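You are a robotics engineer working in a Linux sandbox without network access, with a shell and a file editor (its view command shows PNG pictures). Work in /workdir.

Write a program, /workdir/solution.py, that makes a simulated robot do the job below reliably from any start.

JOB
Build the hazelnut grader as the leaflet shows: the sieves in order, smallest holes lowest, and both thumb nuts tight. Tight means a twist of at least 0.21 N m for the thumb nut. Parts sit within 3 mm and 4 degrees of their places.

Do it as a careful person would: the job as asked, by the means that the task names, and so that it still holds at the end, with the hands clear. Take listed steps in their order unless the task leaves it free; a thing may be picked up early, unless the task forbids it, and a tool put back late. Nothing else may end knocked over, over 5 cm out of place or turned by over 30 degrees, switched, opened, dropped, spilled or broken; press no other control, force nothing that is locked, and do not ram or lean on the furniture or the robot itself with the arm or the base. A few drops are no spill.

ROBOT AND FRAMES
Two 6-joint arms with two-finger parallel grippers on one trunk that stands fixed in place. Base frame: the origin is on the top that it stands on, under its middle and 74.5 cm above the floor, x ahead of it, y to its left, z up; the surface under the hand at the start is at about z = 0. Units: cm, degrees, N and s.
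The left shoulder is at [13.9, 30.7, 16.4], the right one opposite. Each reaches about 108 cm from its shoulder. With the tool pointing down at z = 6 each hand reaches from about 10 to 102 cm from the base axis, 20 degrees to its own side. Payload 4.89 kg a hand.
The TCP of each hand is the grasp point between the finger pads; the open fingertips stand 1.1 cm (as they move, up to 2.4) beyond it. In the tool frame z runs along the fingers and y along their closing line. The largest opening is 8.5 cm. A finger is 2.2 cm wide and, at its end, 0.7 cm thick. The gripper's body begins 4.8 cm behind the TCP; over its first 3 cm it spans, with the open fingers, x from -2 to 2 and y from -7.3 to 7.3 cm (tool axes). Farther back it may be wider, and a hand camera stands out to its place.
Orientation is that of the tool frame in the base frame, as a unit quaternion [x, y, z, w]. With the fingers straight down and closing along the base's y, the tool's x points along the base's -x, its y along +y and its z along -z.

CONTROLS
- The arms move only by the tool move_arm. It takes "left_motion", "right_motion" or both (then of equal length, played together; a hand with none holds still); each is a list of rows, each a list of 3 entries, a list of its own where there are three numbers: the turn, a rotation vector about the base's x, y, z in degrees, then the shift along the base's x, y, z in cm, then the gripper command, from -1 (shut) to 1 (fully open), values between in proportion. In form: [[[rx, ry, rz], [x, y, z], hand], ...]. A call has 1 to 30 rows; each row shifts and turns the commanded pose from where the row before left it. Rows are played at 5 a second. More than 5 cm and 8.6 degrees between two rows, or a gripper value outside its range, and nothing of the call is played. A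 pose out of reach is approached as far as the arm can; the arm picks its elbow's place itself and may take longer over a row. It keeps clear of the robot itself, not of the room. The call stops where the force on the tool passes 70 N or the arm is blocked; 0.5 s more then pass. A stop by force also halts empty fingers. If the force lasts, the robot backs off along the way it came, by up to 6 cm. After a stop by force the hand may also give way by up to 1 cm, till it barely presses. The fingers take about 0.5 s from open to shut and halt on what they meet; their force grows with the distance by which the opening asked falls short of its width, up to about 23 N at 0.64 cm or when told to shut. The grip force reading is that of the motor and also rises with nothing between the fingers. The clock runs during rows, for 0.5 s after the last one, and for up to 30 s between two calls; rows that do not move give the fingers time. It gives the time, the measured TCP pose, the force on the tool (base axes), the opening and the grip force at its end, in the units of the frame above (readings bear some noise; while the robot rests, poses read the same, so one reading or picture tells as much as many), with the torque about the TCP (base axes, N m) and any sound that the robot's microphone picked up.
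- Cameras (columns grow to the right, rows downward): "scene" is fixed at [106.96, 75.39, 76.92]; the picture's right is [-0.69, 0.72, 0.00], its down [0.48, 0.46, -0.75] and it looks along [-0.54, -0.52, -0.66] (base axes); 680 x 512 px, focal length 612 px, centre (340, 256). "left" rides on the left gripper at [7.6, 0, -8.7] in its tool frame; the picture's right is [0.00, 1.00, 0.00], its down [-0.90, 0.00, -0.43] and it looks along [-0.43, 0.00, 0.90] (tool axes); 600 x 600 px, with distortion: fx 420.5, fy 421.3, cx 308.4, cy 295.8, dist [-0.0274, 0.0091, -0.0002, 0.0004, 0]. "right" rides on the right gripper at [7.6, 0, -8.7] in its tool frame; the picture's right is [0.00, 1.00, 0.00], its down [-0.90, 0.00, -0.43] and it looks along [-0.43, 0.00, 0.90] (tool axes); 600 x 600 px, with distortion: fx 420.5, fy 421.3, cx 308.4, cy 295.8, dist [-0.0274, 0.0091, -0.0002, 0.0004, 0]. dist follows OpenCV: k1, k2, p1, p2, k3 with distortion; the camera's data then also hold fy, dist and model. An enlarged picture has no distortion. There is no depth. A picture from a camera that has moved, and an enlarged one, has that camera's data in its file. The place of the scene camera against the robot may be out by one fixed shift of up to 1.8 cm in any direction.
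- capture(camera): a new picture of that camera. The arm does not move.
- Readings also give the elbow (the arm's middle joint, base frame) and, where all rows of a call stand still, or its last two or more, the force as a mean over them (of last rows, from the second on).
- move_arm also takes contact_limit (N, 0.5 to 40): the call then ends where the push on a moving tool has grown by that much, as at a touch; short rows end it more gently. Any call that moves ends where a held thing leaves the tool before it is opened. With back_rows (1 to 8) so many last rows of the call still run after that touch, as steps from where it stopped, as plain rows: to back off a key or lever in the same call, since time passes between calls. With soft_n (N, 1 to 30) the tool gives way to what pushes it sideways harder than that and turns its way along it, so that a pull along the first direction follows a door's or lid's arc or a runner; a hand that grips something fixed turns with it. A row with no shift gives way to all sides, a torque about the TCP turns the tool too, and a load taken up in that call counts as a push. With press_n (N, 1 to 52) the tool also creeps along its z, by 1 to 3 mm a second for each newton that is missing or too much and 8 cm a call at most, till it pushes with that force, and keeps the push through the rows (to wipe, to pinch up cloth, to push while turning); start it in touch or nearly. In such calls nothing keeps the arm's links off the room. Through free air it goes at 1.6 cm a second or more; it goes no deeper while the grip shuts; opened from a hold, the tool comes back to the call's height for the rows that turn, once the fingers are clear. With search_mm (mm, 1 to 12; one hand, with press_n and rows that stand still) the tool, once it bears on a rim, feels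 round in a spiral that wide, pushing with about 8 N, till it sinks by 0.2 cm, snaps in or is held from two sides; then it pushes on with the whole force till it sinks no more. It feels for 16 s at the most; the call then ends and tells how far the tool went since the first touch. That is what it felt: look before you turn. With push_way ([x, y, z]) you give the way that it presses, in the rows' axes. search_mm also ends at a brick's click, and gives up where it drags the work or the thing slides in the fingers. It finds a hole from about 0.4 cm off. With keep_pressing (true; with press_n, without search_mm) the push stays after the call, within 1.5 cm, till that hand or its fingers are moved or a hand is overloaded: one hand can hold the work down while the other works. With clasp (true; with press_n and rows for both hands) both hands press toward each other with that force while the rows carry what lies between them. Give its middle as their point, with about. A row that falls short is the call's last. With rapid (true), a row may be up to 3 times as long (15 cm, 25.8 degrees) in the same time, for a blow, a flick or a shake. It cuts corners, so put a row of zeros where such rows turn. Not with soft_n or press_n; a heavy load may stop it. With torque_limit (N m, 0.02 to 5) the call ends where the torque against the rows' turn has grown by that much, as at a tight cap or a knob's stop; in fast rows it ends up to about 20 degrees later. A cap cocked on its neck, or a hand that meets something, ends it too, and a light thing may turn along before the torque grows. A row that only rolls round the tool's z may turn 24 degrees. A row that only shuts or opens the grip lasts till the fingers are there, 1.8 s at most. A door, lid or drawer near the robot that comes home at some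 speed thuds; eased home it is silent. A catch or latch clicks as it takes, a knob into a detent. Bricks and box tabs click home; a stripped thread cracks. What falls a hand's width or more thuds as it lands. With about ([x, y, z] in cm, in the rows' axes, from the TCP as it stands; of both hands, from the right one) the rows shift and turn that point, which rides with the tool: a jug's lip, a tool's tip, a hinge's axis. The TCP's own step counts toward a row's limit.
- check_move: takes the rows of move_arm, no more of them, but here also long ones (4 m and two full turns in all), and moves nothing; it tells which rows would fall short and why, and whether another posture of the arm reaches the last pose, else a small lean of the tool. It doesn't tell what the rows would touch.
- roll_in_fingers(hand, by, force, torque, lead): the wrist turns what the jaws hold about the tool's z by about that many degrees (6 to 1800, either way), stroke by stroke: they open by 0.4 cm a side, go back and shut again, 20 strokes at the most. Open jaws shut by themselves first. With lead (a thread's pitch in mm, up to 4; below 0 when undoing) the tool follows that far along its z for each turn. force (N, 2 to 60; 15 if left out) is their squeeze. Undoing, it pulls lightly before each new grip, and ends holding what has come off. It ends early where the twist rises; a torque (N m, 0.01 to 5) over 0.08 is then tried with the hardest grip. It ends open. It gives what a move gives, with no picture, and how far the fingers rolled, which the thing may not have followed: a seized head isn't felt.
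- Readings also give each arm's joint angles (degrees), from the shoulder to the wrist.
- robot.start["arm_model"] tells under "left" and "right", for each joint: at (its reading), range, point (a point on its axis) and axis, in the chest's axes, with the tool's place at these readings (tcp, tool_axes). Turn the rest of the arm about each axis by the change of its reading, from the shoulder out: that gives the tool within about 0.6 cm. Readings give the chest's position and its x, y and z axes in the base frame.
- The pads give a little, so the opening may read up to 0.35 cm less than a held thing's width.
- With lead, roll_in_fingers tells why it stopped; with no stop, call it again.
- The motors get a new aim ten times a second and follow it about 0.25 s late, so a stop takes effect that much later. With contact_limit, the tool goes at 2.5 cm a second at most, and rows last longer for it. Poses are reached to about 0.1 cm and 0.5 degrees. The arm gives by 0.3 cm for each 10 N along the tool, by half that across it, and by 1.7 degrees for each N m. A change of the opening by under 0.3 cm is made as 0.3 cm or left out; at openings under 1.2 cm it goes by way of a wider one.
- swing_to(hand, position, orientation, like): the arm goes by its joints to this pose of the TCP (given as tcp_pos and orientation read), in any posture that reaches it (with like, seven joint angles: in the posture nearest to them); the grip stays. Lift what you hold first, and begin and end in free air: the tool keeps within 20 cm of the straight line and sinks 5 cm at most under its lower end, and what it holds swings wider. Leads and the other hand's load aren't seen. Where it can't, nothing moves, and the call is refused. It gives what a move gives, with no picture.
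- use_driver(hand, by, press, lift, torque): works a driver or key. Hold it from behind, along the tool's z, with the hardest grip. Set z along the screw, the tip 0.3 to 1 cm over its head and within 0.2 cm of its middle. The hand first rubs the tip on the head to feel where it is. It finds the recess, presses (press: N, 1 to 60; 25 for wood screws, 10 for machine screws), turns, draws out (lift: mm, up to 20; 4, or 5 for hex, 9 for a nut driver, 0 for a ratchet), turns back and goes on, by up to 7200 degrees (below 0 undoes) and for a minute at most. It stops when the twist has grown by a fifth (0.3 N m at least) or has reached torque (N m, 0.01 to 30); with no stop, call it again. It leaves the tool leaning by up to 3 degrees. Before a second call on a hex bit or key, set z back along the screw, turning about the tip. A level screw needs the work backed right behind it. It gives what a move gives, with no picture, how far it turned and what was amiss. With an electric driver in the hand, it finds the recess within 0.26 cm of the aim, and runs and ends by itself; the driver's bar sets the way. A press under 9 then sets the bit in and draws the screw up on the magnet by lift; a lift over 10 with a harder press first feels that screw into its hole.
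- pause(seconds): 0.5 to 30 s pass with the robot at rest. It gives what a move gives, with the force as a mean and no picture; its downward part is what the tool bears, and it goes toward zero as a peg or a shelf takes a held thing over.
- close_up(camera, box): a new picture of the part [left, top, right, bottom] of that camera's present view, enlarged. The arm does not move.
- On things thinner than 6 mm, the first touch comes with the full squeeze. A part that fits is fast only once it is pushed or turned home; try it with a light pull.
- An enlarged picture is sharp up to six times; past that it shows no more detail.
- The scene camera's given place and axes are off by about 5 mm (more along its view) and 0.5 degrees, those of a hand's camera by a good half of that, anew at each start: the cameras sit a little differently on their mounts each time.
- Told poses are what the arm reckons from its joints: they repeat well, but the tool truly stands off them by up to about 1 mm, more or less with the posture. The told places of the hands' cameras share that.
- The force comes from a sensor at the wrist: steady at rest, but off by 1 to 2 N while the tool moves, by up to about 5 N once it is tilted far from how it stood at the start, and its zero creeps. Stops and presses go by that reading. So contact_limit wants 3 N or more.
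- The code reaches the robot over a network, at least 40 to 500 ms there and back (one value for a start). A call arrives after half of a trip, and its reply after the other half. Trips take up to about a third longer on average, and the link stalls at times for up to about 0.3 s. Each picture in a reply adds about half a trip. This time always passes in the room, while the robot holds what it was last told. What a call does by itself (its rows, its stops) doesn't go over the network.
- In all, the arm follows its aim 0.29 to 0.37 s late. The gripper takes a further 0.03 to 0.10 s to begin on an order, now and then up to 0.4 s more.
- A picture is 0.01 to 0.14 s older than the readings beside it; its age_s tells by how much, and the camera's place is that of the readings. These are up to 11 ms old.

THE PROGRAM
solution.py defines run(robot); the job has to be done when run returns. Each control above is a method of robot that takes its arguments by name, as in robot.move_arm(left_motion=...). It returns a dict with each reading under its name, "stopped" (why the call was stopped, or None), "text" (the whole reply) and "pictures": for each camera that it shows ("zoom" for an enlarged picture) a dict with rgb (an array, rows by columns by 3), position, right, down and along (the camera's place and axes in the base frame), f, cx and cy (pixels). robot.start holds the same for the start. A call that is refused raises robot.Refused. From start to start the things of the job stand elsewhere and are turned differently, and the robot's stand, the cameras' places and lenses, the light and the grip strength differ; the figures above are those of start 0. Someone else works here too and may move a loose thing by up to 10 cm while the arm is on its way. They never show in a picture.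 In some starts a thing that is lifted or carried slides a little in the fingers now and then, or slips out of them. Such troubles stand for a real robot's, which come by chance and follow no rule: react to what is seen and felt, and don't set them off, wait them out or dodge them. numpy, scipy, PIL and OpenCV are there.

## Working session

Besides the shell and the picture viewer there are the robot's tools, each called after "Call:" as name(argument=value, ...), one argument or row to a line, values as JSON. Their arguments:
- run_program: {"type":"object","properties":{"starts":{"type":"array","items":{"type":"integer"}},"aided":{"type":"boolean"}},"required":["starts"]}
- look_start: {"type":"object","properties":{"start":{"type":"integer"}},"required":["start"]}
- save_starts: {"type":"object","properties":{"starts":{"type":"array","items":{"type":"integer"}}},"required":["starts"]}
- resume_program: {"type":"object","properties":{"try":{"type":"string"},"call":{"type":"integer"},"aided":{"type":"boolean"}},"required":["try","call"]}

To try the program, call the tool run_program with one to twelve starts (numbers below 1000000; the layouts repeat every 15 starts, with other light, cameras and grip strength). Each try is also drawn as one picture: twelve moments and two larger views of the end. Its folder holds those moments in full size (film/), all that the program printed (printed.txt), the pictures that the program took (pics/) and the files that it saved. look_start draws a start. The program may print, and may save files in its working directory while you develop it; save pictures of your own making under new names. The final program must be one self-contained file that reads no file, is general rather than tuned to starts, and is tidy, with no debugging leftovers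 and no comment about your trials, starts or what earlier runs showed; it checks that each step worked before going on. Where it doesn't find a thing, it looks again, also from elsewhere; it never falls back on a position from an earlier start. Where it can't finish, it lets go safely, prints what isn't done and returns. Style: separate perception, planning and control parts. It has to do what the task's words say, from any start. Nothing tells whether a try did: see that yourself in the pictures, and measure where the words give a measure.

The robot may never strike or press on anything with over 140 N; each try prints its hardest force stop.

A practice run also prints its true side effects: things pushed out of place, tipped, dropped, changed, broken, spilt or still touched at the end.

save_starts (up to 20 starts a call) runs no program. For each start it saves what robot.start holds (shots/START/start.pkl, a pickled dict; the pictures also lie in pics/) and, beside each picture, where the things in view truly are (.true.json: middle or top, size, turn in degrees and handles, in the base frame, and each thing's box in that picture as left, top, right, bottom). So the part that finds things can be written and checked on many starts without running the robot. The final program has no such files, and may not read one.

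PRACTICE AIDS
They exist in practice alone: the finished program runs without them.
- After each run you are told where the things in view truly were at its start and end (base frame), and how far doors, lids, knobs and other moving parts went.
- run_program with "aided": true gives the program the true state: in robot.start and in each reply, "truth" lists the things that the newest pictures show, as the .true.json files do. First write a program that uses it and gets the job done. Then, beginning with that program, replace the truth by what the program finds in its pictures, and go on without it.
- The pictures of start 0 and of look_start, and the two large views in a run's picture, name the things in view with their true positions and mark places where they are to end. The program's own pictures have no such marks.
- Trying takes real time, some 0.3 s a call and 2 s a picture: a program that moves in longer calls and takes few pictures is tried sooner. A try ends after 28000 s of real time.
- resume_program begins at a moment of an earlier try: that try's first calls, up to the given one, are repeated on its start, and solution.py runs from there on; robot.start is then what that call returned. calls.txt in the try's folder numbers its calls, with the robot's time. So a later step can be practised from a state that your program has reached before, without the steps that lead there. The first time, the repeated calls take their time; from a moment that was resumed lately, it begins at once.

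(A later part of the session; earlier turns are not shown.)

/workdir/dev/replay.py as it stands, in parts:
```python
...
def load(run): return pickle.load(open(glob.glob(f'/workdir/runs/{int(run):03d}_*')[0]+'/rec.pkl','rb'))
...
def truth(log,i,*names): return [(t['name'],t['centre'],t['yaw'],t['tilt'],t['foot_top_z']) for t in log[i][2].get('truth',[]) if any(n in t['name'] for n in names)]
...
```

```bash
cd /workdir; cat > dev/t9.py <<'E'
from replay import *
log=load(8)
for i in list(range(68,76))+list(range(92,112)):
    nm,k,r=log[i]; side=k.get('camera') or ('left' if 'left_motion' in k else 'right')
    tr=[t for t in truth(log,i,'sieve') if t[0]=='sieve' and abs(t[1][1]+3)<9 and t[1][0]<45]
    if nm=='move_arm' and side=='right' or tr: print(i,nm[:5],r.get('t'),r.get('right_tcp_pos'),r.get('right_grip_width'),[(t[1],t[2],t[3]) for t in tr])
print(log[73][2]['text'][:700]); print(log[73][1])
print([ (i,log[i][0][:5]) for i in range(308,345)])
E
python dev/t9.py | cut -c1-900; python dev/fits.py 8 q 313 314 315 316 317 318 319 320 321 322 323 324 325 326 327 328 2>&1 | tail -20
```

```text
68 move_ 152.6 [33.75, -2.79, 6.73] 2.21 [([38.5, -3.7, 2.3], 89.0, 0)]
69 move_ 155.0 [33.84, -2.81, 4.65] 2.21 [([38.5, -3.7, 2.3], 89.0, 0)]
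70 move_ 156.6 [33.83, -2.81, 4.64] 0.32 [([38.5, -3.8, 2.3], 87.0, 0)]
71 move_ 158.8 [33.82, -2.8, 6.67] 0.32 [([38.5, -3.8, 4.3], 87.0, 0)]
72 close None None None [([38.5, -3.8, 4.3], 87.0, 0)]
73 move_ 161.2 [33.79, -2.82, 23.91] 0.0 [([37.0, -3.6, 2.3], 91.0, 0)]
74 move_ 162.8 [33.8, -2.81, 23.9] 0.99 [([37.0, -3.6, 2.3], 91.0, 0)]
75 move_ 165.0 [33.76, -2.84, 33.02] 0.99 [([37.0, -3.6, 2.3], 91.0, 0)]
92 close None None None [([37.0, -3.6, 2.3], 91.0, 0)]
93 move_ 208.5 [41.79, -3.49, 7.91] 2.24 [([43.2, -4.8, 2.3], 91.0, 0)]
94 move_ 210.5 [41.85, -3.58, 6.76] 2.24 [([43.2, -4.8, 2.3], 91.0, 0)]
95 move_ 212.9 [41.89, -3.53, 4.69] 2.24 [([43.2, -4.8, 2.3], 91.0, 0)]
96 move_ 214.4 [41.88, -3.54, 4.69] 0.0 [([43.2, -4.8, 2.3], 91.0, 0)]
97 move_ 216.1 [41.88, -3.53, 4.68] 0.99 [([43.2, -4.8, 2.3], 91.0, 0)]
98 move_ 219.4 [41.88, -3.48, 32.99] 0.99 [([43.2, -4.8, 2.3], 91.0, 0)]
99 move_ 223.6 [42.0, -29.96, 38.08] 0.99 [([43.2, -4.8, 2.3], 91.0, 0)]
100 move_ 225.2 [42.0, -29.96, 38.08] 0.99 [([43.2, -4.8, 2.3], 91.0, 0)]
101 close None None None [([43.2, -4.8, 2.3], 91.0, 0)]
102 close None None None [([43.2, -4.8, 2.3], 91.0, 0)]
103 close None None None [([43.2, -4.8, 2.3], 91.0, 0)]
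104 close None None None [([43.2, -4.8, 2.3], 91.0, 0)]
105 close None None None [([43.2, -4.8, 2.3], 91.0, 0)]
106 move_ 240.4 [42.0, -29.95, 38.08] 8.48 [([43.2, -4.8, 2.3], 91.0, 0)]
107 move_ 242.6 [44.01, -16.0, 37.94] 8.48 [([43.2, -4.8, 2.3], 91.0, 0)]
108 close None None None [([43.2, -4.8, 2.3], 91.0, 0)]
109 close None None None [([43.2, -4.8, 2.3], 91.0, 0)]
110 close None None None [([43.2, -4.8, 2.3], 91.0, 0)]
111 close None None None [([43.2, -4.8, 2.3], 91.0, 0)]
t: 161.2
left_tcp_pos: [43.91, 45.99, 38.06]
left_orientation: [0.002, 1.0, 0.001, -0.001]
left_wrist_force: [0.7, -0.4, -0.8]
left_torque: [0.04, 0.1, -0.01]
left_grip_width: 8.51
left_finger_force: 0.1
left_joint angles: [-26.5, -17.9, 0.0, 100.0, 82.0, 90.1, -26.7]
left_elbow: [-5.39, 35.5, 56.8]
right_tcp_pos: [33.79, -2.82, 23.91]
right_orientation: [-0.636, 0.772, -0.001, 0.001]
right_wrist_force: [0.0, -0.2, 0.6]
right_torque: [0.03, -0.01, -0.01]
right_grip_width: 0.0
right_finger_force: 25.4
right_joint angles: [38.6, -2.2, 0.0, 108.1, 106.0, 90.2, -40.5]
right_elbow: [4.32, -42.5, 58.9]
right joints allow a turn about the tool's z of: [210.0, -130.0]
chest position: [0.01, -0.01, 1
{'right_motion': [[[0.0, 0.0, 0.0], [0.0, 0.0, 2.9255555555555555], -1.0], [[0.0, 0.0, 0.0], [0.0, 0.0, 2.9255555555555555], -1.0], [[0.0, 0.0, 0.0], [0.0, 0.0, 2.9255555555555555], -1.0], [[0.0, 0.0, 0.0], [0.0, 0.0, 2.9255555555555555], -1.0], [[0.0, 0.0, 0.0], [0.0, 0.0, 2.9255555555555555], -1.0], [[0.0, 0.0, 0.0], [0.0, 0.0, 2.9255555555555555], -1.0], [[0.0, 0.0, 0.0], [0.0, 0.0, 2.9255555555555555], -1.0], [[0.0, 0.0, 0.0], [0.0, 0.0, 2.9255555555555555], -1.0], [[0.0, 0.0, 0.0], [0.0, 0.0, 2.9255555555555555], -1.0], [[0.0, 0.0, 0.0], [0.0, 0.0, 0.0], -1.0], [[7.917106471749193e-18, 3.145440443359444e-18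, -0.15355957826441768], [1.4783876511054856, 2.3062876063702746, 0.0], -1.0], [[2.944751678159312e-18, -3.9898438899771484e-18, -0.15355957826442915], [1.4783876511054856, 2.3062876063702746, 0.0], -1.0], [[7.042329022861917e-18, 4.689386355241993e-20, -0.15355957826441013], [1.4
[(308, 'close'), (309, 'move_'), (310, 'move_'), (311, 'close'), (312, 'close'), (313, 'close'), (314, 'close'), (315, 'close'), (316, 'close'), (317, 'close'), (318, 'close'), (319, 'move_'), (320, 'move_'), (321, 'close'), (322, 'move_'), (323, 'close'), (324, 'move_'), (325, 'move_'), (326, 'move_'), (327, 'move_'), (328, 'move_'), (329, 'move_'), (330, 'move_'), (331, 'move_'), (332, 'close'), (333, 'close'), (334, 'close'), (335, 'close'), (336, 'close'), (337, 'close'), (338, 'close'), (339, 'close'), (340, 'close'), (341, 'close'), (342, 'close'), (343, 'move_'), (344, 'move_')]
/workdir/tmp/sol_mod.py:537: RuntimeWarning: invalid value encountered in divide
  along = edges[:, 1, :2] / np.linalg.norm(edges[:, 1, :2], axis=1, keepdims=True)
calibration [ 0.101  0.094 -0.176] [-0.16   0.027 -0.267] 0.46
calibration [-0.123  0.088  0.342] [-0.054  0.109 -0.238] 0.64
314 identify washer [62.97 46.53  1.66] y0.0 t0.0 s0.93 v1.00  d [-0.02 -0.    0.02] 0.3s
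315 identify washer [62.97 51.05  1.66] y0.0 t0.0 s0.94 v1.00  d [ 0.    0.   -0.01] 0.4s
316 identify thumb nut [61.98 38.51  2.11] y0.0 t0.0 s0.78 v1.00  d [ 0.07 -0.02 -0.11] 0.3s
317 identify rubber bu [56.4  58.04  1.87] y-12.7 t0.0 s0.98 v1.00  d [ 0.22  0.13 -0.49] 0.4s
318 identify rubber bu [62.4  58.05  1.9 ] y-15.5 t0.0 s0.97 v1.00  d [ 0.39  0.17 -0.64] 0.4s
323 fit_leve rubber bu [56.39 57.93  1.97] y-12.7 t0.0 s0.99 v1.00  d [-0.01 -0.12  0.1 ] 0.7s
```

View /workdir/tmp/m.png

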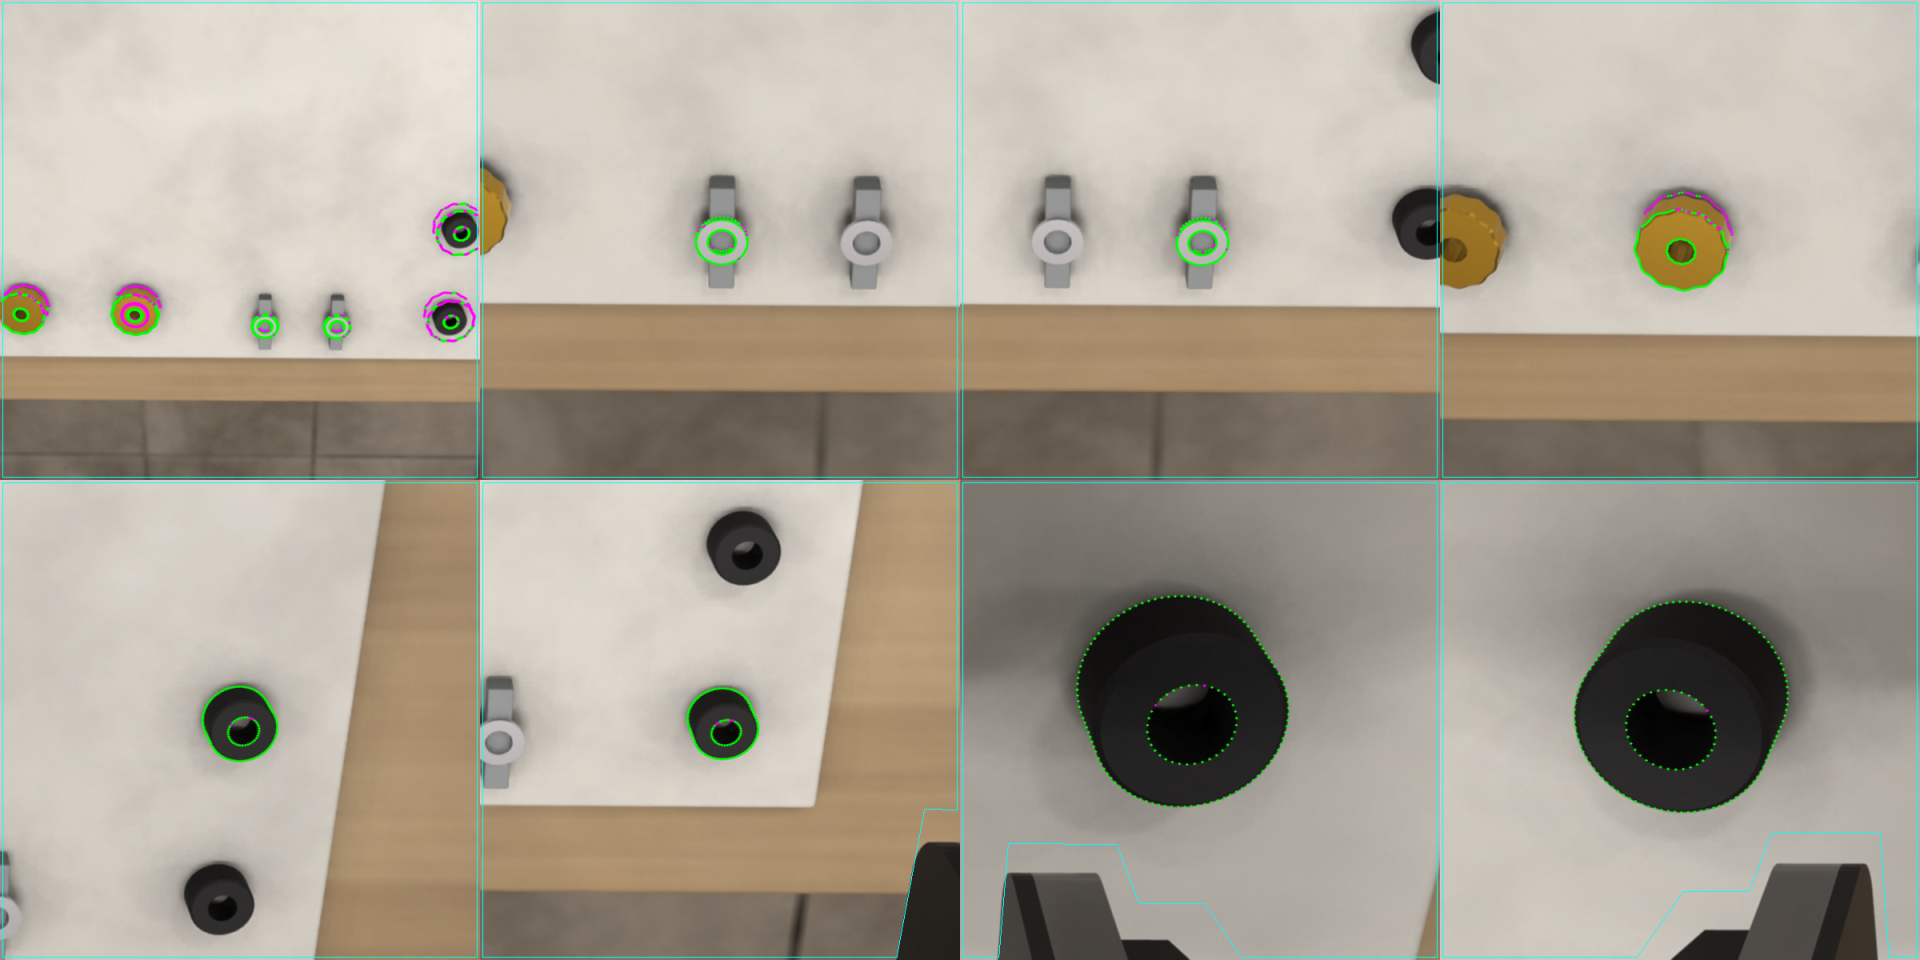

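```bash
cd /workdir; ls; wc -l src/*.py dev/*.py; cat src/a_head.py
```

```text
dev
pics
runs
shots
solution.py
src
start0
tmp
  268 src/a_head.py
  412 src/b_perception.py
  163 src/c_planning.py
  392 src/d_control.py
   10 dev/build.py
   23 dev/e1.py
   42 dev/e2.py
   30 dev/e3.py
   40 dev/e4.py
    7 dev/ed.py
   46 dev/fits.py
   32 dev/h.py
   19 dev/meas.py
   11 dev/mont.py
   24 dev/replay.py
   10 dev/t1.py
   33 dev/t2.py
   36 dev/t3.py
   17 dev/t4.py
   18 dev/t5.py
   10 dev/t6.py
   22 dev/t7.py
   13 dev/t8.py
    8 dev/t9.py
   45 dev/tune.py
   50 dev/wrap.py
   43 dev/xlib.py
 1824 total
"""Builds the hazelnut grader: pan, sieves by hole size, lid, bar, buffers, washers, thumb nuts.

Lengths are in cm, angles in degrees, forces in N. Poses are 4x4 matrices in the base frame.
The file has four parts: geometry, perception, planning and control.
"""
import itertools
from dataclasses import dataclass, replace
from typing import Callable

import cv2
import numpy as np
from scipy.optimize import least_squares
from scipy.spatial.transform import Rotation

# ======================================================================================
# Geometry: poses, the gripper and the parts of the kit
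# ======================================================================================

X, Y, Z = np.eye(3)
DOWN = np.diag([-1.0, 1.0, -1.0])  # the tool's axes with the fingers down and no yaw
FULL_OPENING = 8.5

BENCH, MAT, WASHER_REST, STAND_PLATE = 0.0, 0.8, 1.6, 1.6  # heights that parts lie on
RING_TOP = 2.3
SIEVE_PITCH = 2.2  # what each sieve adds to the stack
SIEVE_FLOOR = 1.87  # depth of the perforated plate under the rim
POST_OFFSET, POST_RADIUS, POST_SHOULDER, POST_TIP = 7.8, 0.64, 22.1, 26.1
SIEVE_COUNT = 7
WORK_AREA = np.array([[20.0, -50.0], [78.0, 80.0]])  # where parts are looked for


def turn(vector):
    """The rotation matrix of a rotation vector in degrees."""
    return Rotation.from_rotvec(vector, degrees=True).as_matrix()


def turn_vector(matrix):
    return Rotation.from_matrix(matrix).as_rotvec(degrees=True)


def pose(place, axes=np.eye(3)):
    matrix = np.eye(4)
    matrix[:3, :3], matrix[:3, 3] = axes, place
    return matrix


def upright(place, yaw=0.0):
    return pose(place, turn(yaw * Z))


def tool_down(place, yaw=0.0):
    return pose(place, turn(yaw * Z) @ DOWN)


def shifted(frame, shift):
    return pose(frame[:3, 3] + shift, frame[:3, :3])


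def at_height(frame, height):
    return shifted(frame, (height - frame[2, 3]) * Z)


def inverse(frame):
    return np.linalg.inv(frame)


def transform(frame, points):
    return np.asarray(points) @ frame[:3, :3].T + frame[:3, 3]


def heading(yaw):
    return turn(yaw * Z) @ X


def wrapped(angle, period=360.0):
    return (angle + period / 2) % period - period / 2


def yaw_of(frame):
    return float(np.degrees(np.arctan2(frame[1, 0], frame[0, 0])))


def tilt_of(frame):
    """The angle between the frame's z axis and the vertical, either way up."""
    return float(np.degrees(np.arccos(min(1.0, abs(frame[2, 2])))))


def swing(source, target):
    """The smallest rotation that takes one unit vector to another."""
    axis = np.cross(source, target)
    sine = np.linalg.norm(axis)
    if sine < 1e-9:
        return np.eye(3)
    return turn(axis / sine * np.degrees(np.arctan2(sine, source @ target)))


def plan_distance(first, second):
    return float(np.linalg.norm(first[:2, 3] - second[:2, 3]))


def fingertip(opening):
    """How far the fingertips stand beyond the TCP; the fingers swing on links."""
    return float(np.sqrt(5.7 ** 2 - (opening / 2 - 0.6) ** 2) - 3.3)


# An edge is an array of rows [point, tangent] in a part's own frame, whose origin is the middle
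# of the part's top. An outline gives the edges that can be seen from an eye in that frame.

def circle(radius, height, count, centre=0.0, flute=0.0):
    """An anticlockwise circle about a point of the x axis; flute gives it twelve waves."""
    angle = (np.arange(count) + 0.5) * 2 * np.pi / count
    outward = np.column_stack([np.cos(angle), np.sin(angle), 0 * angle])
    points = radius * (1 + flute * np.cos(12 * angle))[:, None] * outward + centre * X + height * Z
    tangents = np.cross(Z, outward) - (12 * flute * np.sin(12 * angle))[:, None] * outward
    return np.stack([points, tangents], axis=1)


def line(start, end, count):
    start, end = np.array(start, float), np.array(end, float)
    points = start + ((np.arange(count) + 0.5) / count)[:, None] * (end - start)
    return np.stack([points, np.tile((end - start) / np.linalg.norm(end - start), (count, 1))], axis=1)


def rectangle(length, width, height, spacing):
    corners = [np.array([a * length / 2, b * width / 2, height]) for a, b in ((1, 1), (-1, 1), (-1, -1), (1, -1))]
    return np.concatenate([line(a, b, int(np.linalg.norm(b - a) / spacing))
                           for a, b in zip(corners, corners[1:] + corners[:1])])


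def wall_in_view(edge, eye):
    return np.sum(np.cross(edge[:, 1], Z) * (eye - edge[:, 0]), axis=1) > 0


def near_side(edge, eye):
    return edge[wall_in_view(edge, eye)]


def far_side(edge, eye):
    return edge[~wall_in_view(edge, eye)]


def sight_radius(edge, eye, height, centre=0.0):
    """How far from a vertical axis the lines of sight to an edge pass a given height."""
    points = edge[:, 0]
    crossing = points + (eye - points) * ((height - points[:, 2]) / (eye[2] - points[:, 2]))[:, None]
    return np.hypot(crossing[:, 0] - centre, crossing[:, 1])


def seen_through(edge, eye, radius, centre=0.0):
    return edge[sight_radius(edge, eye, 0.0, centre) < radius]


def seen_past(edge, eye, radius, low, high):
    """The part of an edge that a column on the z axis leaves in view."""
    hidden = np.zeros(len(edge), bool)
    for height in np.linspace(low, high, 16):
        hidden |= (edge[:, 0, 2] <= height) & (sight_radius(edge, eye, height) < radius)
    return edge[~hidden]


def flanks(radius, low, high, count, eye, centre=0.0):
    """The two straight sides of a vertical cylinder's silhouette."""
    toward = np.array([eye[0] - centre, eye[1], 0.0])
    distance = max(np.linalg.norm(toward), radius * 1.01)
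    feet = [centre * X + turn(side * np.degrees(np.arccos(radius / distance)) * Z) @ toward * radius / distance
            for side in (-1, 1)]
    return np.concatenate([line(foot + low * Z, foot + high * Z, count) for foot in feet])


def pan_outline(eye):
    return [circle(4.99, 0, 120), circle(4.75, 0, 100), near_side(circle(4.99, -SIEVE_PITCH, 120), eye)]


def sieve_outline(eye):
    return pan_outline(eye) + [seen_through(circle(4.32, -SIEVE_FLOOR, 120), eye, 4.7)]


def lid_outline(eye):
    disc = np.concatenate([circle(4.97, -1.72, 120), near_side(circle(4.97, -2.2, 60), eye)])
    return [seen_past(disc, eye, 1.3, -1.7, 0), far_side(circle(1.2, -0.15, 60), eye),
            near_side(circle(1.2, -1.72, 60), eye), flanks(1.2, -1.6, -0.2, 8, eye)]


def bar_outline(eye):
    edges = [rectangle(18.4, 2.2, 0, 0.25), near_side(rectangle(18.4, 2.2, -1.0, 0.5), eye)]
    for centre in (-POST_OFFSET, POST_OFFSET):
        edges += [circle(0.49, 0, 36, centre), seen_through(circle(0.49, -1.0, 24, centre), eye, 0.45, centre)]
    return edges


def buffer_outline(eye):
    return [far_side(circle(1.0, -0.075, 90), eye), circle(0.454, 0, 36), near_side(circle(1.0, -1.03, 90), eye),
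            flanks(1.0, -1.0, -0.1, 8, eye)]


def washer_outline(eye):
    return [circle(0.8, 0, 80), circle(0.434, 0, 60), near_side(circle(0.8, -0.17, 40), eye),
            seen_through(circle(0.434, -0.17, 30), eye, 0.39)]


def washer_rest_outline(eye):
    """The narrow block that a washer lies on, in the washer's frame."""
    return [seen_past(rectangle(3.6, 0.8, -0.2, 0.1), eye, 0.9, -0.2, 0)]


def nut_outline(eye):
    return [circle(1.403, -0.075, 144, flute=0.022), circle(0.435, 0, 48, flute=0.022),
            near_side(circle(1.403, -1.17, 96, flute=0.022), eye)]


def post_outline(eye, covered_to=POST_SHOULDER):
    """A post's threaded end, about the middle of its tip, above whatever is already on it."""
    return [circle(0.3, 0, 32), far_side(circle(0.395, -0.19, 32), eye),
            flanks(0.395, covered_to + 0.1 - POST_TIP, -0.25, 24, eye)]


def stand_outline(eye, stack_top=0.0):
    """The stand about the middle of its foot, with a stack of the given height on it."""
    edges = [rectangle(20.0, 12.7, STAND_PLATE - 0.1, 0.7)]
    for centre in (-POST_OFFSET, POST_OFFSET):
        edges += [flanks(POST_RADIUS, 3.0, POST_SHOULDER - 0.2, 30, eye, centre),
                  flanks(0.395, POST_SHOULDER + 0.3, POST_TIP - 0.25, 12, eye, centre),
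                  circle(0.3, POST_TIP, 8, centre)]
    if stack_top > RING_TOP:
        return [seen_past(edge, eye, 5.2, RING_TOP, stack_top) for edge in edges]
    return edges + [circle(5.42, RING_TOP, 80), circle(4.7, RING_TOP, 80)]


@dataclass(frozen=True)
class Kind:
    """What is known of one kind of part."""
    name: str
    outline: Callable
    height: float
    radius: float
    grip_width: float = 0.0  # the opening when it is held
    grip_depth: float = 0.0  # how far the fingertips reach under its top
    period: float = 0.0  # the yaw after which its outline repeats; 0 if it is round
    spigot: float = 0.0  # how deep it nests in the part below
    rest: float = MAT  # the height that it is laid out at

    @property
    def small(self):
        return self.radius < 2

    def hull(self):
        """Points that span the part."""
        points = np.concatenate(self.outline(1000 * Z))[:, 0]
        return np.vstack([points, points * [1, 1, 0] - self.height * Z])


STAND = Kind("stand", stand_outline, 0.0, 10.0, period=180.0, rest=BENCH)
PAN = Kind("catch pan", pan_outline, 2.9, 5.0, 0.4, 1.4, spigot=0.7)
SIEVE = Kind("sieve", sieve_outline, 2.9, 5.0, 0.4, 1.4, spigot=0.7)
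LID = Kind("lid", lid_outline, 2.7, 5.0, 2.4, 1.4, spigot=0.45)
BAR = Kind("clamp bar", bar_outline, 1.0, 9.3, 2.2, 0.75, period=180.0)
BUFFER = Kind("rubber buffer", buffer_outline, 1.1, 1.0, 2.0, 0.85)
WASHER = Kind("washer", washer_outline, 0.17, 0.8, 1.6, 0.55, rest=WASHER_REST)
NUT = Kind("thumb nut", nut_outline, 1.4, 1.4, 2.8, 1.05, period=30.0)
GROUPS = ((SIEVE, PAN, LID), (BAR,), (BUFFER, WASHER, NUT))  # kinds that are looked for together


@dataclass(eq=False)
class Part:
    kind: Kind
    frame: np.ndarray
    support: float = 1.0
    holes: float = 0.0  # a sieve's hole diameter
```

```bash
cd /workdir; cat src/b_perception.py
```

```text
# ======================================================================================
# Perception: cameras, outline fitting, finding the parts
# ======================================================================================

CLEARLY_SEEN = 0.55  # the support that proves a part where none was expected
SEEN = 0.35  # the support that confirms a part where it was expected


class Camera:
    """A hand camera at some pose, with the lens data of one of its pictures."""

    def __init__(self, picture, frame):
        self.frame = frame
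        self.focal = np.array([picture["f"], picture.get("fy", picture["f"])], float)
        self.centre = np.array([picture["cx"], picture["cy"]], float) - 0.5
        self.distortion = np.array(picture.get("dist", np.zeros(5)), float)
        self.size = np.array(picture["rgb"].shape[1::-1])

    @property
    def place(self):
        return self.frame[:3, 3]

    def project(self, points):
        local = (np.asarray(points) - self.place) @ self.frame[:3, :3]
        flat = np.clip(local[..., :2] / np.maximum(local[..., 2:], 0.1), -1.5, 1.5)
        if self.distortion.any():
            k1, k2, p1, p2, k3 = self.distortion
            u, v = flat[..., 0], flat[..., 1]
            r2 = u * u + v * v
            radial = 1 + r2 * (k1 + r2 * (k2 + r2 * k3))
            flat = np.stack([u * radial + 2 * p1 * u * v + p2 * (r2 + 2 * u * u),
                             v * radial + p1 * (r2 + 2 * v * v) + 2 * p2 * u * v], axis=-1)
        return flat * self.focal + self.centre

    def on_plane(self, pixels, height):
        """Where the rays of some pixels meet a level plane, not counting distortion."""
        flat = (np.atleast_2d(pixels) - self.centre) / self.focal
        rays = np.column_stack([flat, np.ones(len(flat))]) @ self.frame[:3, :3].T
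        return self.place + rays * ((height - self.place[2]) / np.minimum(rays[:, 2], -0.2))[:, None]

    def scale(self, point):
        """Pixels per cm at a point."""
        return float(self.focal[0] / max((point - self.place) @ self.frame[:3, 2], 1.0))

    def box_around(self, points, margin):
        """A square part of the picture that holds the points, for an enlargement."""
        pixels = np.clip(self.project(points), 0, self.size)
        low, high = pixels.min(axis=0), pixels.max(axis=0)
        half = np.max(high - low) / 2 + margin * self.scale(np.mean(points, axis=0))
        half = np.clip(half, self.size.min() / 10, self.size.min() / 2)
        middle = np.clip((low + high) / 2, half, self.size - half)
        return [int(round(value)) for value in (*(middle - half), *(middle + half))]


def told_frame(picture):
    axes = np.column_stack([picture["right"], picture["down"], picture["along"]])
    return pose(picture["position"], Rotation.from_matrix(axes).as_matrix())


def finger_solids(opening):
    """Convex pieces that cover the fingers and their links, as corner points in the tool frame."""
    tip, inner = fingertip(opening), opening / 2
    profiles = [(1.15, [(inner - 0.03, tip + 0.05), (inner + 0.8, tip + 0.05), (inner + 0.8, tip - 4), (inner - 0.03, tip - 4)]),
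                (0.9, [(inner + 0.5, tip - 0.4), (inner + 1.4, tip - 0.4), (inner + 2.0, tip - 5), (inner + 0.5, tip - 5)]),
                (2.0, [(inner, tip - 4.2), (inner + 2.9, tip - 4.2), (7.3, -6.5), (0, -7.5), (0, -4.6)])]
    return [np.array([(x, side * y, z) for x in (-half, half) for y, z in corners])
            for side in (-1, 1) for half, corners in profiles]


class View(Camera):
    """One picture from a hand camera, and which of its pixels nothing hides."""

    def __init__(self, picture, tool, mount, opening):
        super().__init__(picture, tool @ mount)
        self.tool = tool
        self.image = cv2.GaussianBlur(picture["rgb"].astype(np.float32), (0, 0), 0.8)
        self.grain = float(np.median(np.linalg.norm(self.image[2:] - self.image[:-2], axis=2)))
        self.free = np.zeros(self.image.shape[:2], np.uint8)
        self.free[3:-3, 3:-3] = 1
        for solid in finger_solids(opening):
            self.cover(transform(tool, solid))

    @property
    def faint(self):
        """The contrast under which an edge can't be told from grain."""
        return max(4.0, 2.0 * self.grain)

    def cover(self, points):
        hull = cv2.convexHull(np.round(self.project(points)).astype(np.int32))
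        cv2.fillConvexPoly(self.free, hull, 0)

    def sees(self, pixels):
        return sample(self.free, pixels, cv2.INTER_NEAREST) > 0

    def plan(self, low, high, height, scale):
        """The picture redrawn on a level plane: its colours, free pixels and their places."""
        xs, ys = (np.arange(low[axis], high[axis], 1 / scale) for axis in (0, 1))
        places = np.stack(np.broadcast_arrays(xs[None], ys[:, None], height), axis=-1)
        pixels = self.project(places)
        shrink = self.scale(places.mean(axis=(0, 1))) / scale
        image = cv2.GaussianBlur(self.image, (0, 0), shrink / 2.5) if shrink > 1.5 else self.image
        return sample(image, pixels), self.sees(pixels), places


def sample(image, pixels, how=cv2.INTER_LINEAR):
    pixels = np.asarray(pixels, np.float32)
    grid = pixels.reshape(-1, pixels.shape[-2], 2)
    return cv2.remap(image, grid, None, how).reshape(pixels.shape[:-1] + image.shape[2:])


def edge_field(image, free, faint):
    """Per pixel, the doubled angle across the edge there, as a vector that is near 1 if the edge is clear."""
    dx, dy = (cv2.Sobel(image, cv2.CV_32F, *order, scale=0.25) for order in ((1, 0), (0, 1)))
    xx, yy, xy = ((a * b).sum(axis=2) for a, b in ((dx, dx), (dy, dy), (dx, dy)))
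    power = xx + yy + 1e-6
    weight = 1 / (power + 3 * faint * np.sqrt(power) + faint ** 2)
    weight *= cv2.erode(free.astype(np.uint8), np.ones((3, 3), np.uint8))
    return np.stack([(xx - yy) * weight, 2 * xy * weight], axis=-1).astype(np.float32)


def doubled(normals):
    return np.stack([normals[..., 0] ** 2 - normals[..., 1] ** 2, 2 * normals[..., 0] * normals[..., 1]], axis=-1)


def outline_in_view(view, outline, frame):
    """An outline's points in the base frame, with their pixels and normals in the picture."""
    edges = np.concatenate(outline(transform(inverse(frame), view.place)))
    points = transform(frame, edges[:, 0])
    pixels = view.project(points)
    along = view.project(points + 0.01 * edges[:, 1] @ frame[:3, :3].T) - pixels
    along /= np.maximum(np.linalg.norm(along, axis=1, keepdims=True), 1e-9)
    return points, pixels, along[:, ::-1] * [1, -1]


def nearest_edges(view, pixels, normals, reach):
    """For each pixel, the best edge within reach along its normal: the offset, the contrast across
    the outline and the contrast along it."""
    steps = np.arange(-np.ceil(2 * reach) - 3, np.ceil(2 * reach) + 4) / 2
    across = pixels[:, None] + steps[None, :, None] * normals[:, None]
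    along = (normals[:, ::-1] * [1, -1])[:, None]
    colours = np.array([sample(view.image, across + shift * along) for shift in (-2, 0, 2)])
    contrast = np.linalg.norm((colours[:, :, 4:] - colours[:, :, :-4]).mean(axis=0), axis=2)
    lengthwise = np.linalg.norm(colours[2, :, 3:-3] - colours[0, :, 3:-3], axis=2) / 2
    before, here, after, steps = contrast[:, :-2], contrast[:, 1:-1], contrast[:, 2:], steps[3:-3]
    peak = (here >= before) & (here > after)
    merit = peak * here / (here + 3 * view.faint) * np.exp(-0.5 * (steps / (0.7 * reach)) ** 2)
    best = np.arange(len(pixels)), merit.argmax(axis=1)
    fraction = 0.25 * (after[best] - before[best]) / np.maximum(2 * here[best] - before[best] - after[best], 1e-6)
    return steps[best[1]] + np.clip(fraction, -0.5, 0.5), here[best] * peak[best], lengthwise[best]


@dataclass
class Fit:
    frame: np.ndarray
    support: float  # the share of the outline in view that lies on edges of the pictures
    in_view: float  # the share of the outline that is in view


def displaced(frame, motion, axes):
    """A frame moved by [shift, turn], given along some axes and about its own origin."""
    return pose(frame[:3, 3] + axes @ motion[:3], turn(axes @ motion[3:]) @ frame[:3, :3])


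def refine(views, outline, guess, spread, reach, axes=np.eye(3), expected=None):
    """Pulls an outline onto the edges within reach (cm) of it.

    spread tells how far the pose may be from the expected one (the guess, unless given), in
    shifts along and turns about the axes; a zero holds that motion.
    """
    frame, spread = guess, np.array(spread, float)
    expected = guess if expected is None else expected
    support = in_view = 0.0
    for share in (1.0, 0.6, 0.35, 0.2, 0.0, 0.0):
        rows, offsets, weights, aligned, tolerances, total = [], [], [], [], [], 0
        for view in views:
            points, pixels, normals = outline_in_view(view, outline, frame)
            total += len(points)
            seen = view.sees(pixels + 2 * normals) & view.sees(pixels - 2 * normals)
            if not seen.any():
                continue
            points, pixels, normals = points[seen], pixels[seen], normals[seen]
            scale = view.scale(points.mean(axis=0))
            tolerance = max(1.0, 0.014 * scale)
            window = max(1.8 * tolerance, share * reach * scale)
            offset, contrast, lengthwise = nearest_edges(view, pixels, normals, window)
            moves = [np.tile(axis, (len(points), 1)) for axis in axes.T]
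            moves += [np.radians(np.cross(axis, points - frame[:3, 3])) for axis in axes.T]
            rows.append(np.column_stack([np.sum((view.project(points + 0.01 * move) - pixels) * normals, axis=1)
                                         for move in moves]) * 100 * spread)
            offsets.append(offset)
            weights.append((contrast > view.faint) * contrast / (contrast + 3 * view.faint))
            aligned.append((contrast > view.faint) & (lengthwise < 0.35 * contrast))
            tolerances.append(np.tile([tolerance, window], (len(points), 1)))
        if not rows:
            return Fit(guess, 0.0, 0.0)
        rows, offsets, weights, aligned, tolerances = map(np.concatenate, (rows, offsets, weights, aligned, tolerances))
        so_far = np.concatenate([axes.T @ (frame[:3, 3] - expected[:3, 3]),
                                 axes.T @ turn_vector(frame[:3, :3] @ expected[:3, :3].T)])
        so_far = np.divide(so_far, spread, out=np.zeros(6), where=spread > 0)
        step = np.zeros(6)
        for blend in (1.0, 0.5, 0.25, 0.1, 0.0, 0.0):
            width = 0.5 * np.maximum(tolerances[:, 0], blend * tolerances[:, 1])
            robust = weights / (1 + ((offsets - rows @ step) / width) ** 2) / (4 * tolerances[:, 0]) ** 2
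            step = np.linalg.solve(rows.T @ (rows * robust[:, None]) + np.eye(6), rows.T @ (robust * offsets) - so_far)
        frame = displaced(frame, step * spread, axes)
        support = float(np.mean(aligned & (np.abs(offsets - rows @ step) < tolerances[:, 0])))
        in_view = len(offsets) / total
    return Fit(frame, support, in_view)


def scan(views, outline, frames, blur, count=4):
    """Those few of many poses at which an outline lies best along the pictures' edges."""
    frames, middle = np.array(frames), frames[len(frames) // 2]
    scores = np.zeros(len(frames))
    for view in views:
        edges = np.concatenate(outline(transform(inverse(middle), view.place)))
        edges = edges[::max(1, len(edges) // 120)]
        clear = cv2.GaussianBlur(edge_field(view.image, view.free, view.faint), (0, 0),
                                 max(0.7, blur * view.scale(middle[:3, 3])))
        for first in range(0, len(frames), 2000):
            batch = frames[first:first + 2000]
            points, tangents = (edges[:, part] @ batch[:, :3, :3].transpose(0, 2, 1) for part in (0, 1))
            points += batch[:, None, :3, 3]
            pixels = view.project(points)
            along = view.project(points + 0.01 * tangents) - pixels
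            along /= np.maximum(np.linalg.norm(along, axis=2, keepdims=True), 1e-9)
            scores[first:first + 2000] -= np.sum(sample(clear, pixels) * doubled(along), axis=(1, 2))
    marks = edges[::10, 0] @ frames[:, :3, :3].transpose(0, 2, 1) + frames[:, None, :3, 3]
    chosen = []
    for _ in range(count):
        best = int(scores.argmax())
        chosen.append(frames[best])
        scores[np.linalg.norm(marks - marks[best], axis=2).max(axis=1) < 4 * blur] = -np.inf
    return chosen


def pose_grid(frame, ranges, steps, axes=np.eye(3)):
    """Poses around a frame: each of the six motions runs over plus and minus its range."""
    motions = np.array(list(itertools.product(*(step * np.arange(-round(extent / step), round(extent / step) + 1)
                                                for extent, step in zip(ranges, steps)))))
    frames = np.tile(np.eye(4), (len(motions), 1, 1))
    frames[:, :3, :3] = turn(motions[:, 3:] @ axes.T) @ frame[:3, :3]
    frames[:, :3, 3] = frame[:3, 3] + motions[:, :3] @ axes.T
    return frames


def locate(views, outline, guess, ranges, step, spread, axes=np.eye(3), lever=5.0, depth=0.0):
    """Finds an outline near a guess: a scan in steps (cm, at a lever for the turns), then fine fits.

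    The scan also goes a depth (cm) each way along the line of sight.
    """
    steps = [step] * 3 + [np.degrees(step / lever)] * 3
    sight = guess[:3, 3] - np.mean([view.place for view in views], axis=0)
    distance = np.linalg.norm(sight)
    layers = int(np.ceil(depth / (step * (0.6 * distance / lever if len(views) == 1 else 2.0))))
    frames = np.concatenate([pose_grid(shifted(guess, sight * along / distance), ranges, steps, axes)
                             for along in np.linspace(-depth, depth, 2 * layers + 1)])
    fits = [refine(views, outline, start, spread, step, axes, guess)
            for start in [guess] + scan(views, outline, frames, step / 2)]
    return max(fits, key=lambda fit: fit.support * min(1.0, fit.in_view / 0.3))


def template_response(clear, free, edges, scale):
    """How well level edges, centred on each pixel of a plan, lie along the edges seen there."""
    half = int(np.abs(edges[:, 0, :2]).max() * scale) + 3
    cells = np.round(edges[:, 0, 1::-1] * scale).astype(int) + half
    along = edges[:, 1, :2] / np.linalg.norm(edges[:, 1, :2], axis=1, keepdims=True)
    kernels = np.zeros((2 * half + 1, 2 * half + 1, 3), np.float32)
    np.add.at(kernels, tuple(cells.T), np.column_stack([-doubled(along), np.ones(len(edges))]) / len(edges))
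    layers = (clear[..., 0], clear[..., 1], free.astype(np.float32))
    first, second, in_view = (cv2.filter2D(layer, -1, kernels[..., index], borderType=cv2.BORDER_CONSTANT)
                              for index, layer in enumerate(layers))
    return (first + second) / np.maximum(in_view, 0.8)


def peaks(response, apart, least, count):
    """The (row, column) of a response's highest peaks, some pixels apart."""
    response, found = response.copy(), []
    while len(found) < count and response.max() > least:
        found.append(np.unravel_index(response.argmax(), response.shape))
        cv2.circle(response, (int(found[-1][1]), int(found[-1][0])), int(apart), -1.0, -1)
    return found


def spot(view, kind, count=12):
    """Upright poses at which the level edges of a kind of part show anywhere in a view."""
    edges = np.concatenate(kind.outline(1000 * Z))
    level = edges[0, 0, 2]
    edges = edges[np.abs(edges[:, 0, 2] - level) < 0.1]
    height = kind.rest + kind.height + level
    corners = view.on_plane(np.array([[0, 0], [1, 0], [1, 1], [0, 1]]) * view.size, height)
    low, high = np.maximum(corners.min(axis=0)[:2], WORK_AREA[0]), np.minimum(corners.max(axis=0)[:2], WORK_AREA[1])
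    if np.min(high - low) < 2:
        return []
    scale, yaws = (18.0, [0.0]) if kind.small else (5.0, np.arange(0, kind.period + 0.1, 2.0))
    image, free, places = view.plan(low, high, height, scale)
    clear = cv2.GaussianBlur(edge_field(image, free, view.faint), (0, 0), 0.7)
    responses = np.array([template_response(clear, free, edges @ turn(yaw * Z).T, scale) for yaw in yaws])
    return [upright(places[cell] - level * Z, yaws[responses[:, cell[0], cell[1]].argmax()])
            for cell in peaks(responses.max(axis=0), kind.radius * scale, 0.08, count)]


def fit_level(views, kind, guess, reach, depth=0.0, turns=4.0):
    """Fits a part that is not tilted against a guess, within a reach to the sides and a depth along
    the line of sight (cm) and some turns (degrees) of it."""
    step = max(0.05 if kind.small else 0.02 * kind.radius, reach / 14)
    turns *= bool(kind.period) and not kind.small
    spread = (1, 1, max(depth, 0.05), 0, 0, 2 * turns)
    fit = locate(views, kind.outline, guess, (reach, reach, 0, 0, 0, turns), step, spread, lever=kind.radius, depth=depth)
    if kind.small and kind.period:
        fit = locate(views, kind.outline, fit.frame, (0, 0, 0, 0, 0, kind.period / 2), 0.05, (*spread[:5], kind.period),
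                     lever=kind.radius)
    return fit


def fit_askew(views, kind, guess):
    """Fits a part that lies near a guess and may be tilted against it."""
    turns = 3.0 * (kind is BAR)
    step, spread = (0.07 if kind.small else 0.16), (1, 1, 1, 10, 10, turns)
    lean = 0.0 if kind.small else 7.0
    fit = locate(views, kind.outline, guess, (0.5, 0.5, 0, lean * (kind is not BAR), lean, 0), step, spread,
                 guess[:3, :3], kind.radius, 0.8)
    return locate(views, kind.outline, fit.frame, (0.15, 0.15, 0, lean / 4, lean / 4, 0), step / 2, spread,
                  guess[:3, :3], kind.radius, 0.2)


def likely_parts(view, kind):
    """Rough fits of the things in a wide view that may be parts of a kind."""
    reach = 0.4 if kind.small or kind.period else 2.6
    fits = [fit_level([view], kind, guess, reach, 1.0) for guess in spot(view, kind, 10 if reach > 1 else 4)]
    return [fit for fit in fits if fit.support > SEEN and fit.in_view > 0.6]


def hole_pattern(view, frame):
    """The diameter of the holes in a sieve's floor and the yaw of their rows; None for a plain floor."""
    scale, centre = 40.0, frame[:3, 3] - SIEVE_FLOOR * Z
    image, free, places = view.plan(centre[:2] - 4.4, centre[:2] + 4.4, centre[2], scale)
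    free &= np.linalg.norm(places - centre, axis=2) < 4.2
    clear = cv2.GaussianBlur(edge_field(image, free, view.faint), (0, 0), 0.7)
    radii, merits, layouts = np.arange(0.35, 0.9, 0.0125), [], []
    for radius in radii:
        response = template_response(clear, free, circle(radius, 0, 90), scale)
        cells = peaks(response, 1.8 * radius * scale, -1.0, 7)
        merits.append(np.mean([response[cell] for cell in cells]))
        layouts.append(np.array([places[cell][:2] @ [1, 1j] for cell in cells]))
    best = int(np.argmax(merits))
    if merits[best] < 0.3:
        return None
    near = slice(max(0, best - 2), best + 3)
    links = (layouts[best][:, None] - layouts[best][None]).ravel()
    links = links[np.abs(links) > 0]
    links = links[np.abs(links) < 1.2 * np.abs(links).min()]
    return (float(2 * np.average(radii[near], weights=np.power(merits[near], 4))),
            float(np.degrees(np.angle(np.sum(links ** 6))) / 6))


def identify(view, kinds, guess):
    """The part, of one of some kinds, that a close view shows near a guess; None if there is none."""
    parts = []
    for kind in kinds:
        fit = fit_level([view], kind, guess, 0.4 if kind.small or kind.period else 2.6, 1.5)
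        if fit.in_view < 0.6 or not BENCH - 0.8 < fit.frame[2, 3] - kind.height < RING_TOP + 0.5:
            continue
        part = Part(kind, fit.frame, fit.support)
        if part.support > CLEARLY_SEEN and kind in (PAN, SIEVE):
            pattern = hole_pattern(view, part.frame)
            if (pattern is None) != (kind is PAN):
                continue
            if pattern:
                part.holes, part.frame = pattern[0], upright(part.frame[:3, 3], pattern[1])
        parts.append(part)
    return max((part for part in parts if part.support > CLEARLY_SEEN), key=lambda part: part.support, default=None)


def rest_direction(views, washer):
    """A washer's pose with its x axis along the block that it lies on."""
    return locate(views, washer_rest_outline, washer, (0, 0, 0, 0, 0, 90), 0.06, (0, 0, 0, 0, 0, 90), lever=1.8).frame


def fit_held(view, kind, held):
    """Where a part is in the fingers, given where it was (both in the tool frame).

    Between the pads it can only slide along them and pivot about the closing line.
    """
    was, axes = view.tool @ held, view.tool[:3, :3]
    step = 0.05 if kind.small else 0.1
    still = refine([view], kind.outline, was, (0.1, 0.1, 0.1 * (not kind.small), 0, 0, 0), step, axes)
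    moved = locate([view], kind.outline, was, (0.7, 0, 0.8, 0, 14, 0), step, (0.5, 0.1, 0.5, 2, 10, 0.5), axes,
                   lever=kind.radius)
    fit = moved if moved.support > still.support + 0.08 else still
    return Fit(inverse(view.tool) @ fit.frame, fit.support, fit.in_view)


def camera_correction(sightings, height):
    """How a camera truly sits against its told place, and the worst miss that this leaves, in spreads.

    Each sighting holds the told pose of the camera and, in its frame, one fixed point at a known height.
    """
    def misses(values):
        correction = pose(values[:3], turn(values[3:6]))
        out = []
        for camera, seen in sightings:
            miss = transform(inverse(camera @ correction), values[6:]) - seen
            distance = np.linalg.norm(seen)
            along = miss @ seen / distance
            out += [*((miss - along * seen / distance) / (0.01 + 0.0007 * distance)), along / (0.004 * distance)]
        return np.array([*out, *(values[:6] / 0.4), (values[8] - height) / 0.03])

    solved = least_squares(misses, [0, 0, 0, 0, 0, 0, *transform(*sightings[0])])
    return pose(solved.x[:3], turn(solved.x[3:6])), float(np.abs(solved.fun[:4 * len(sightings)]).max())
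```

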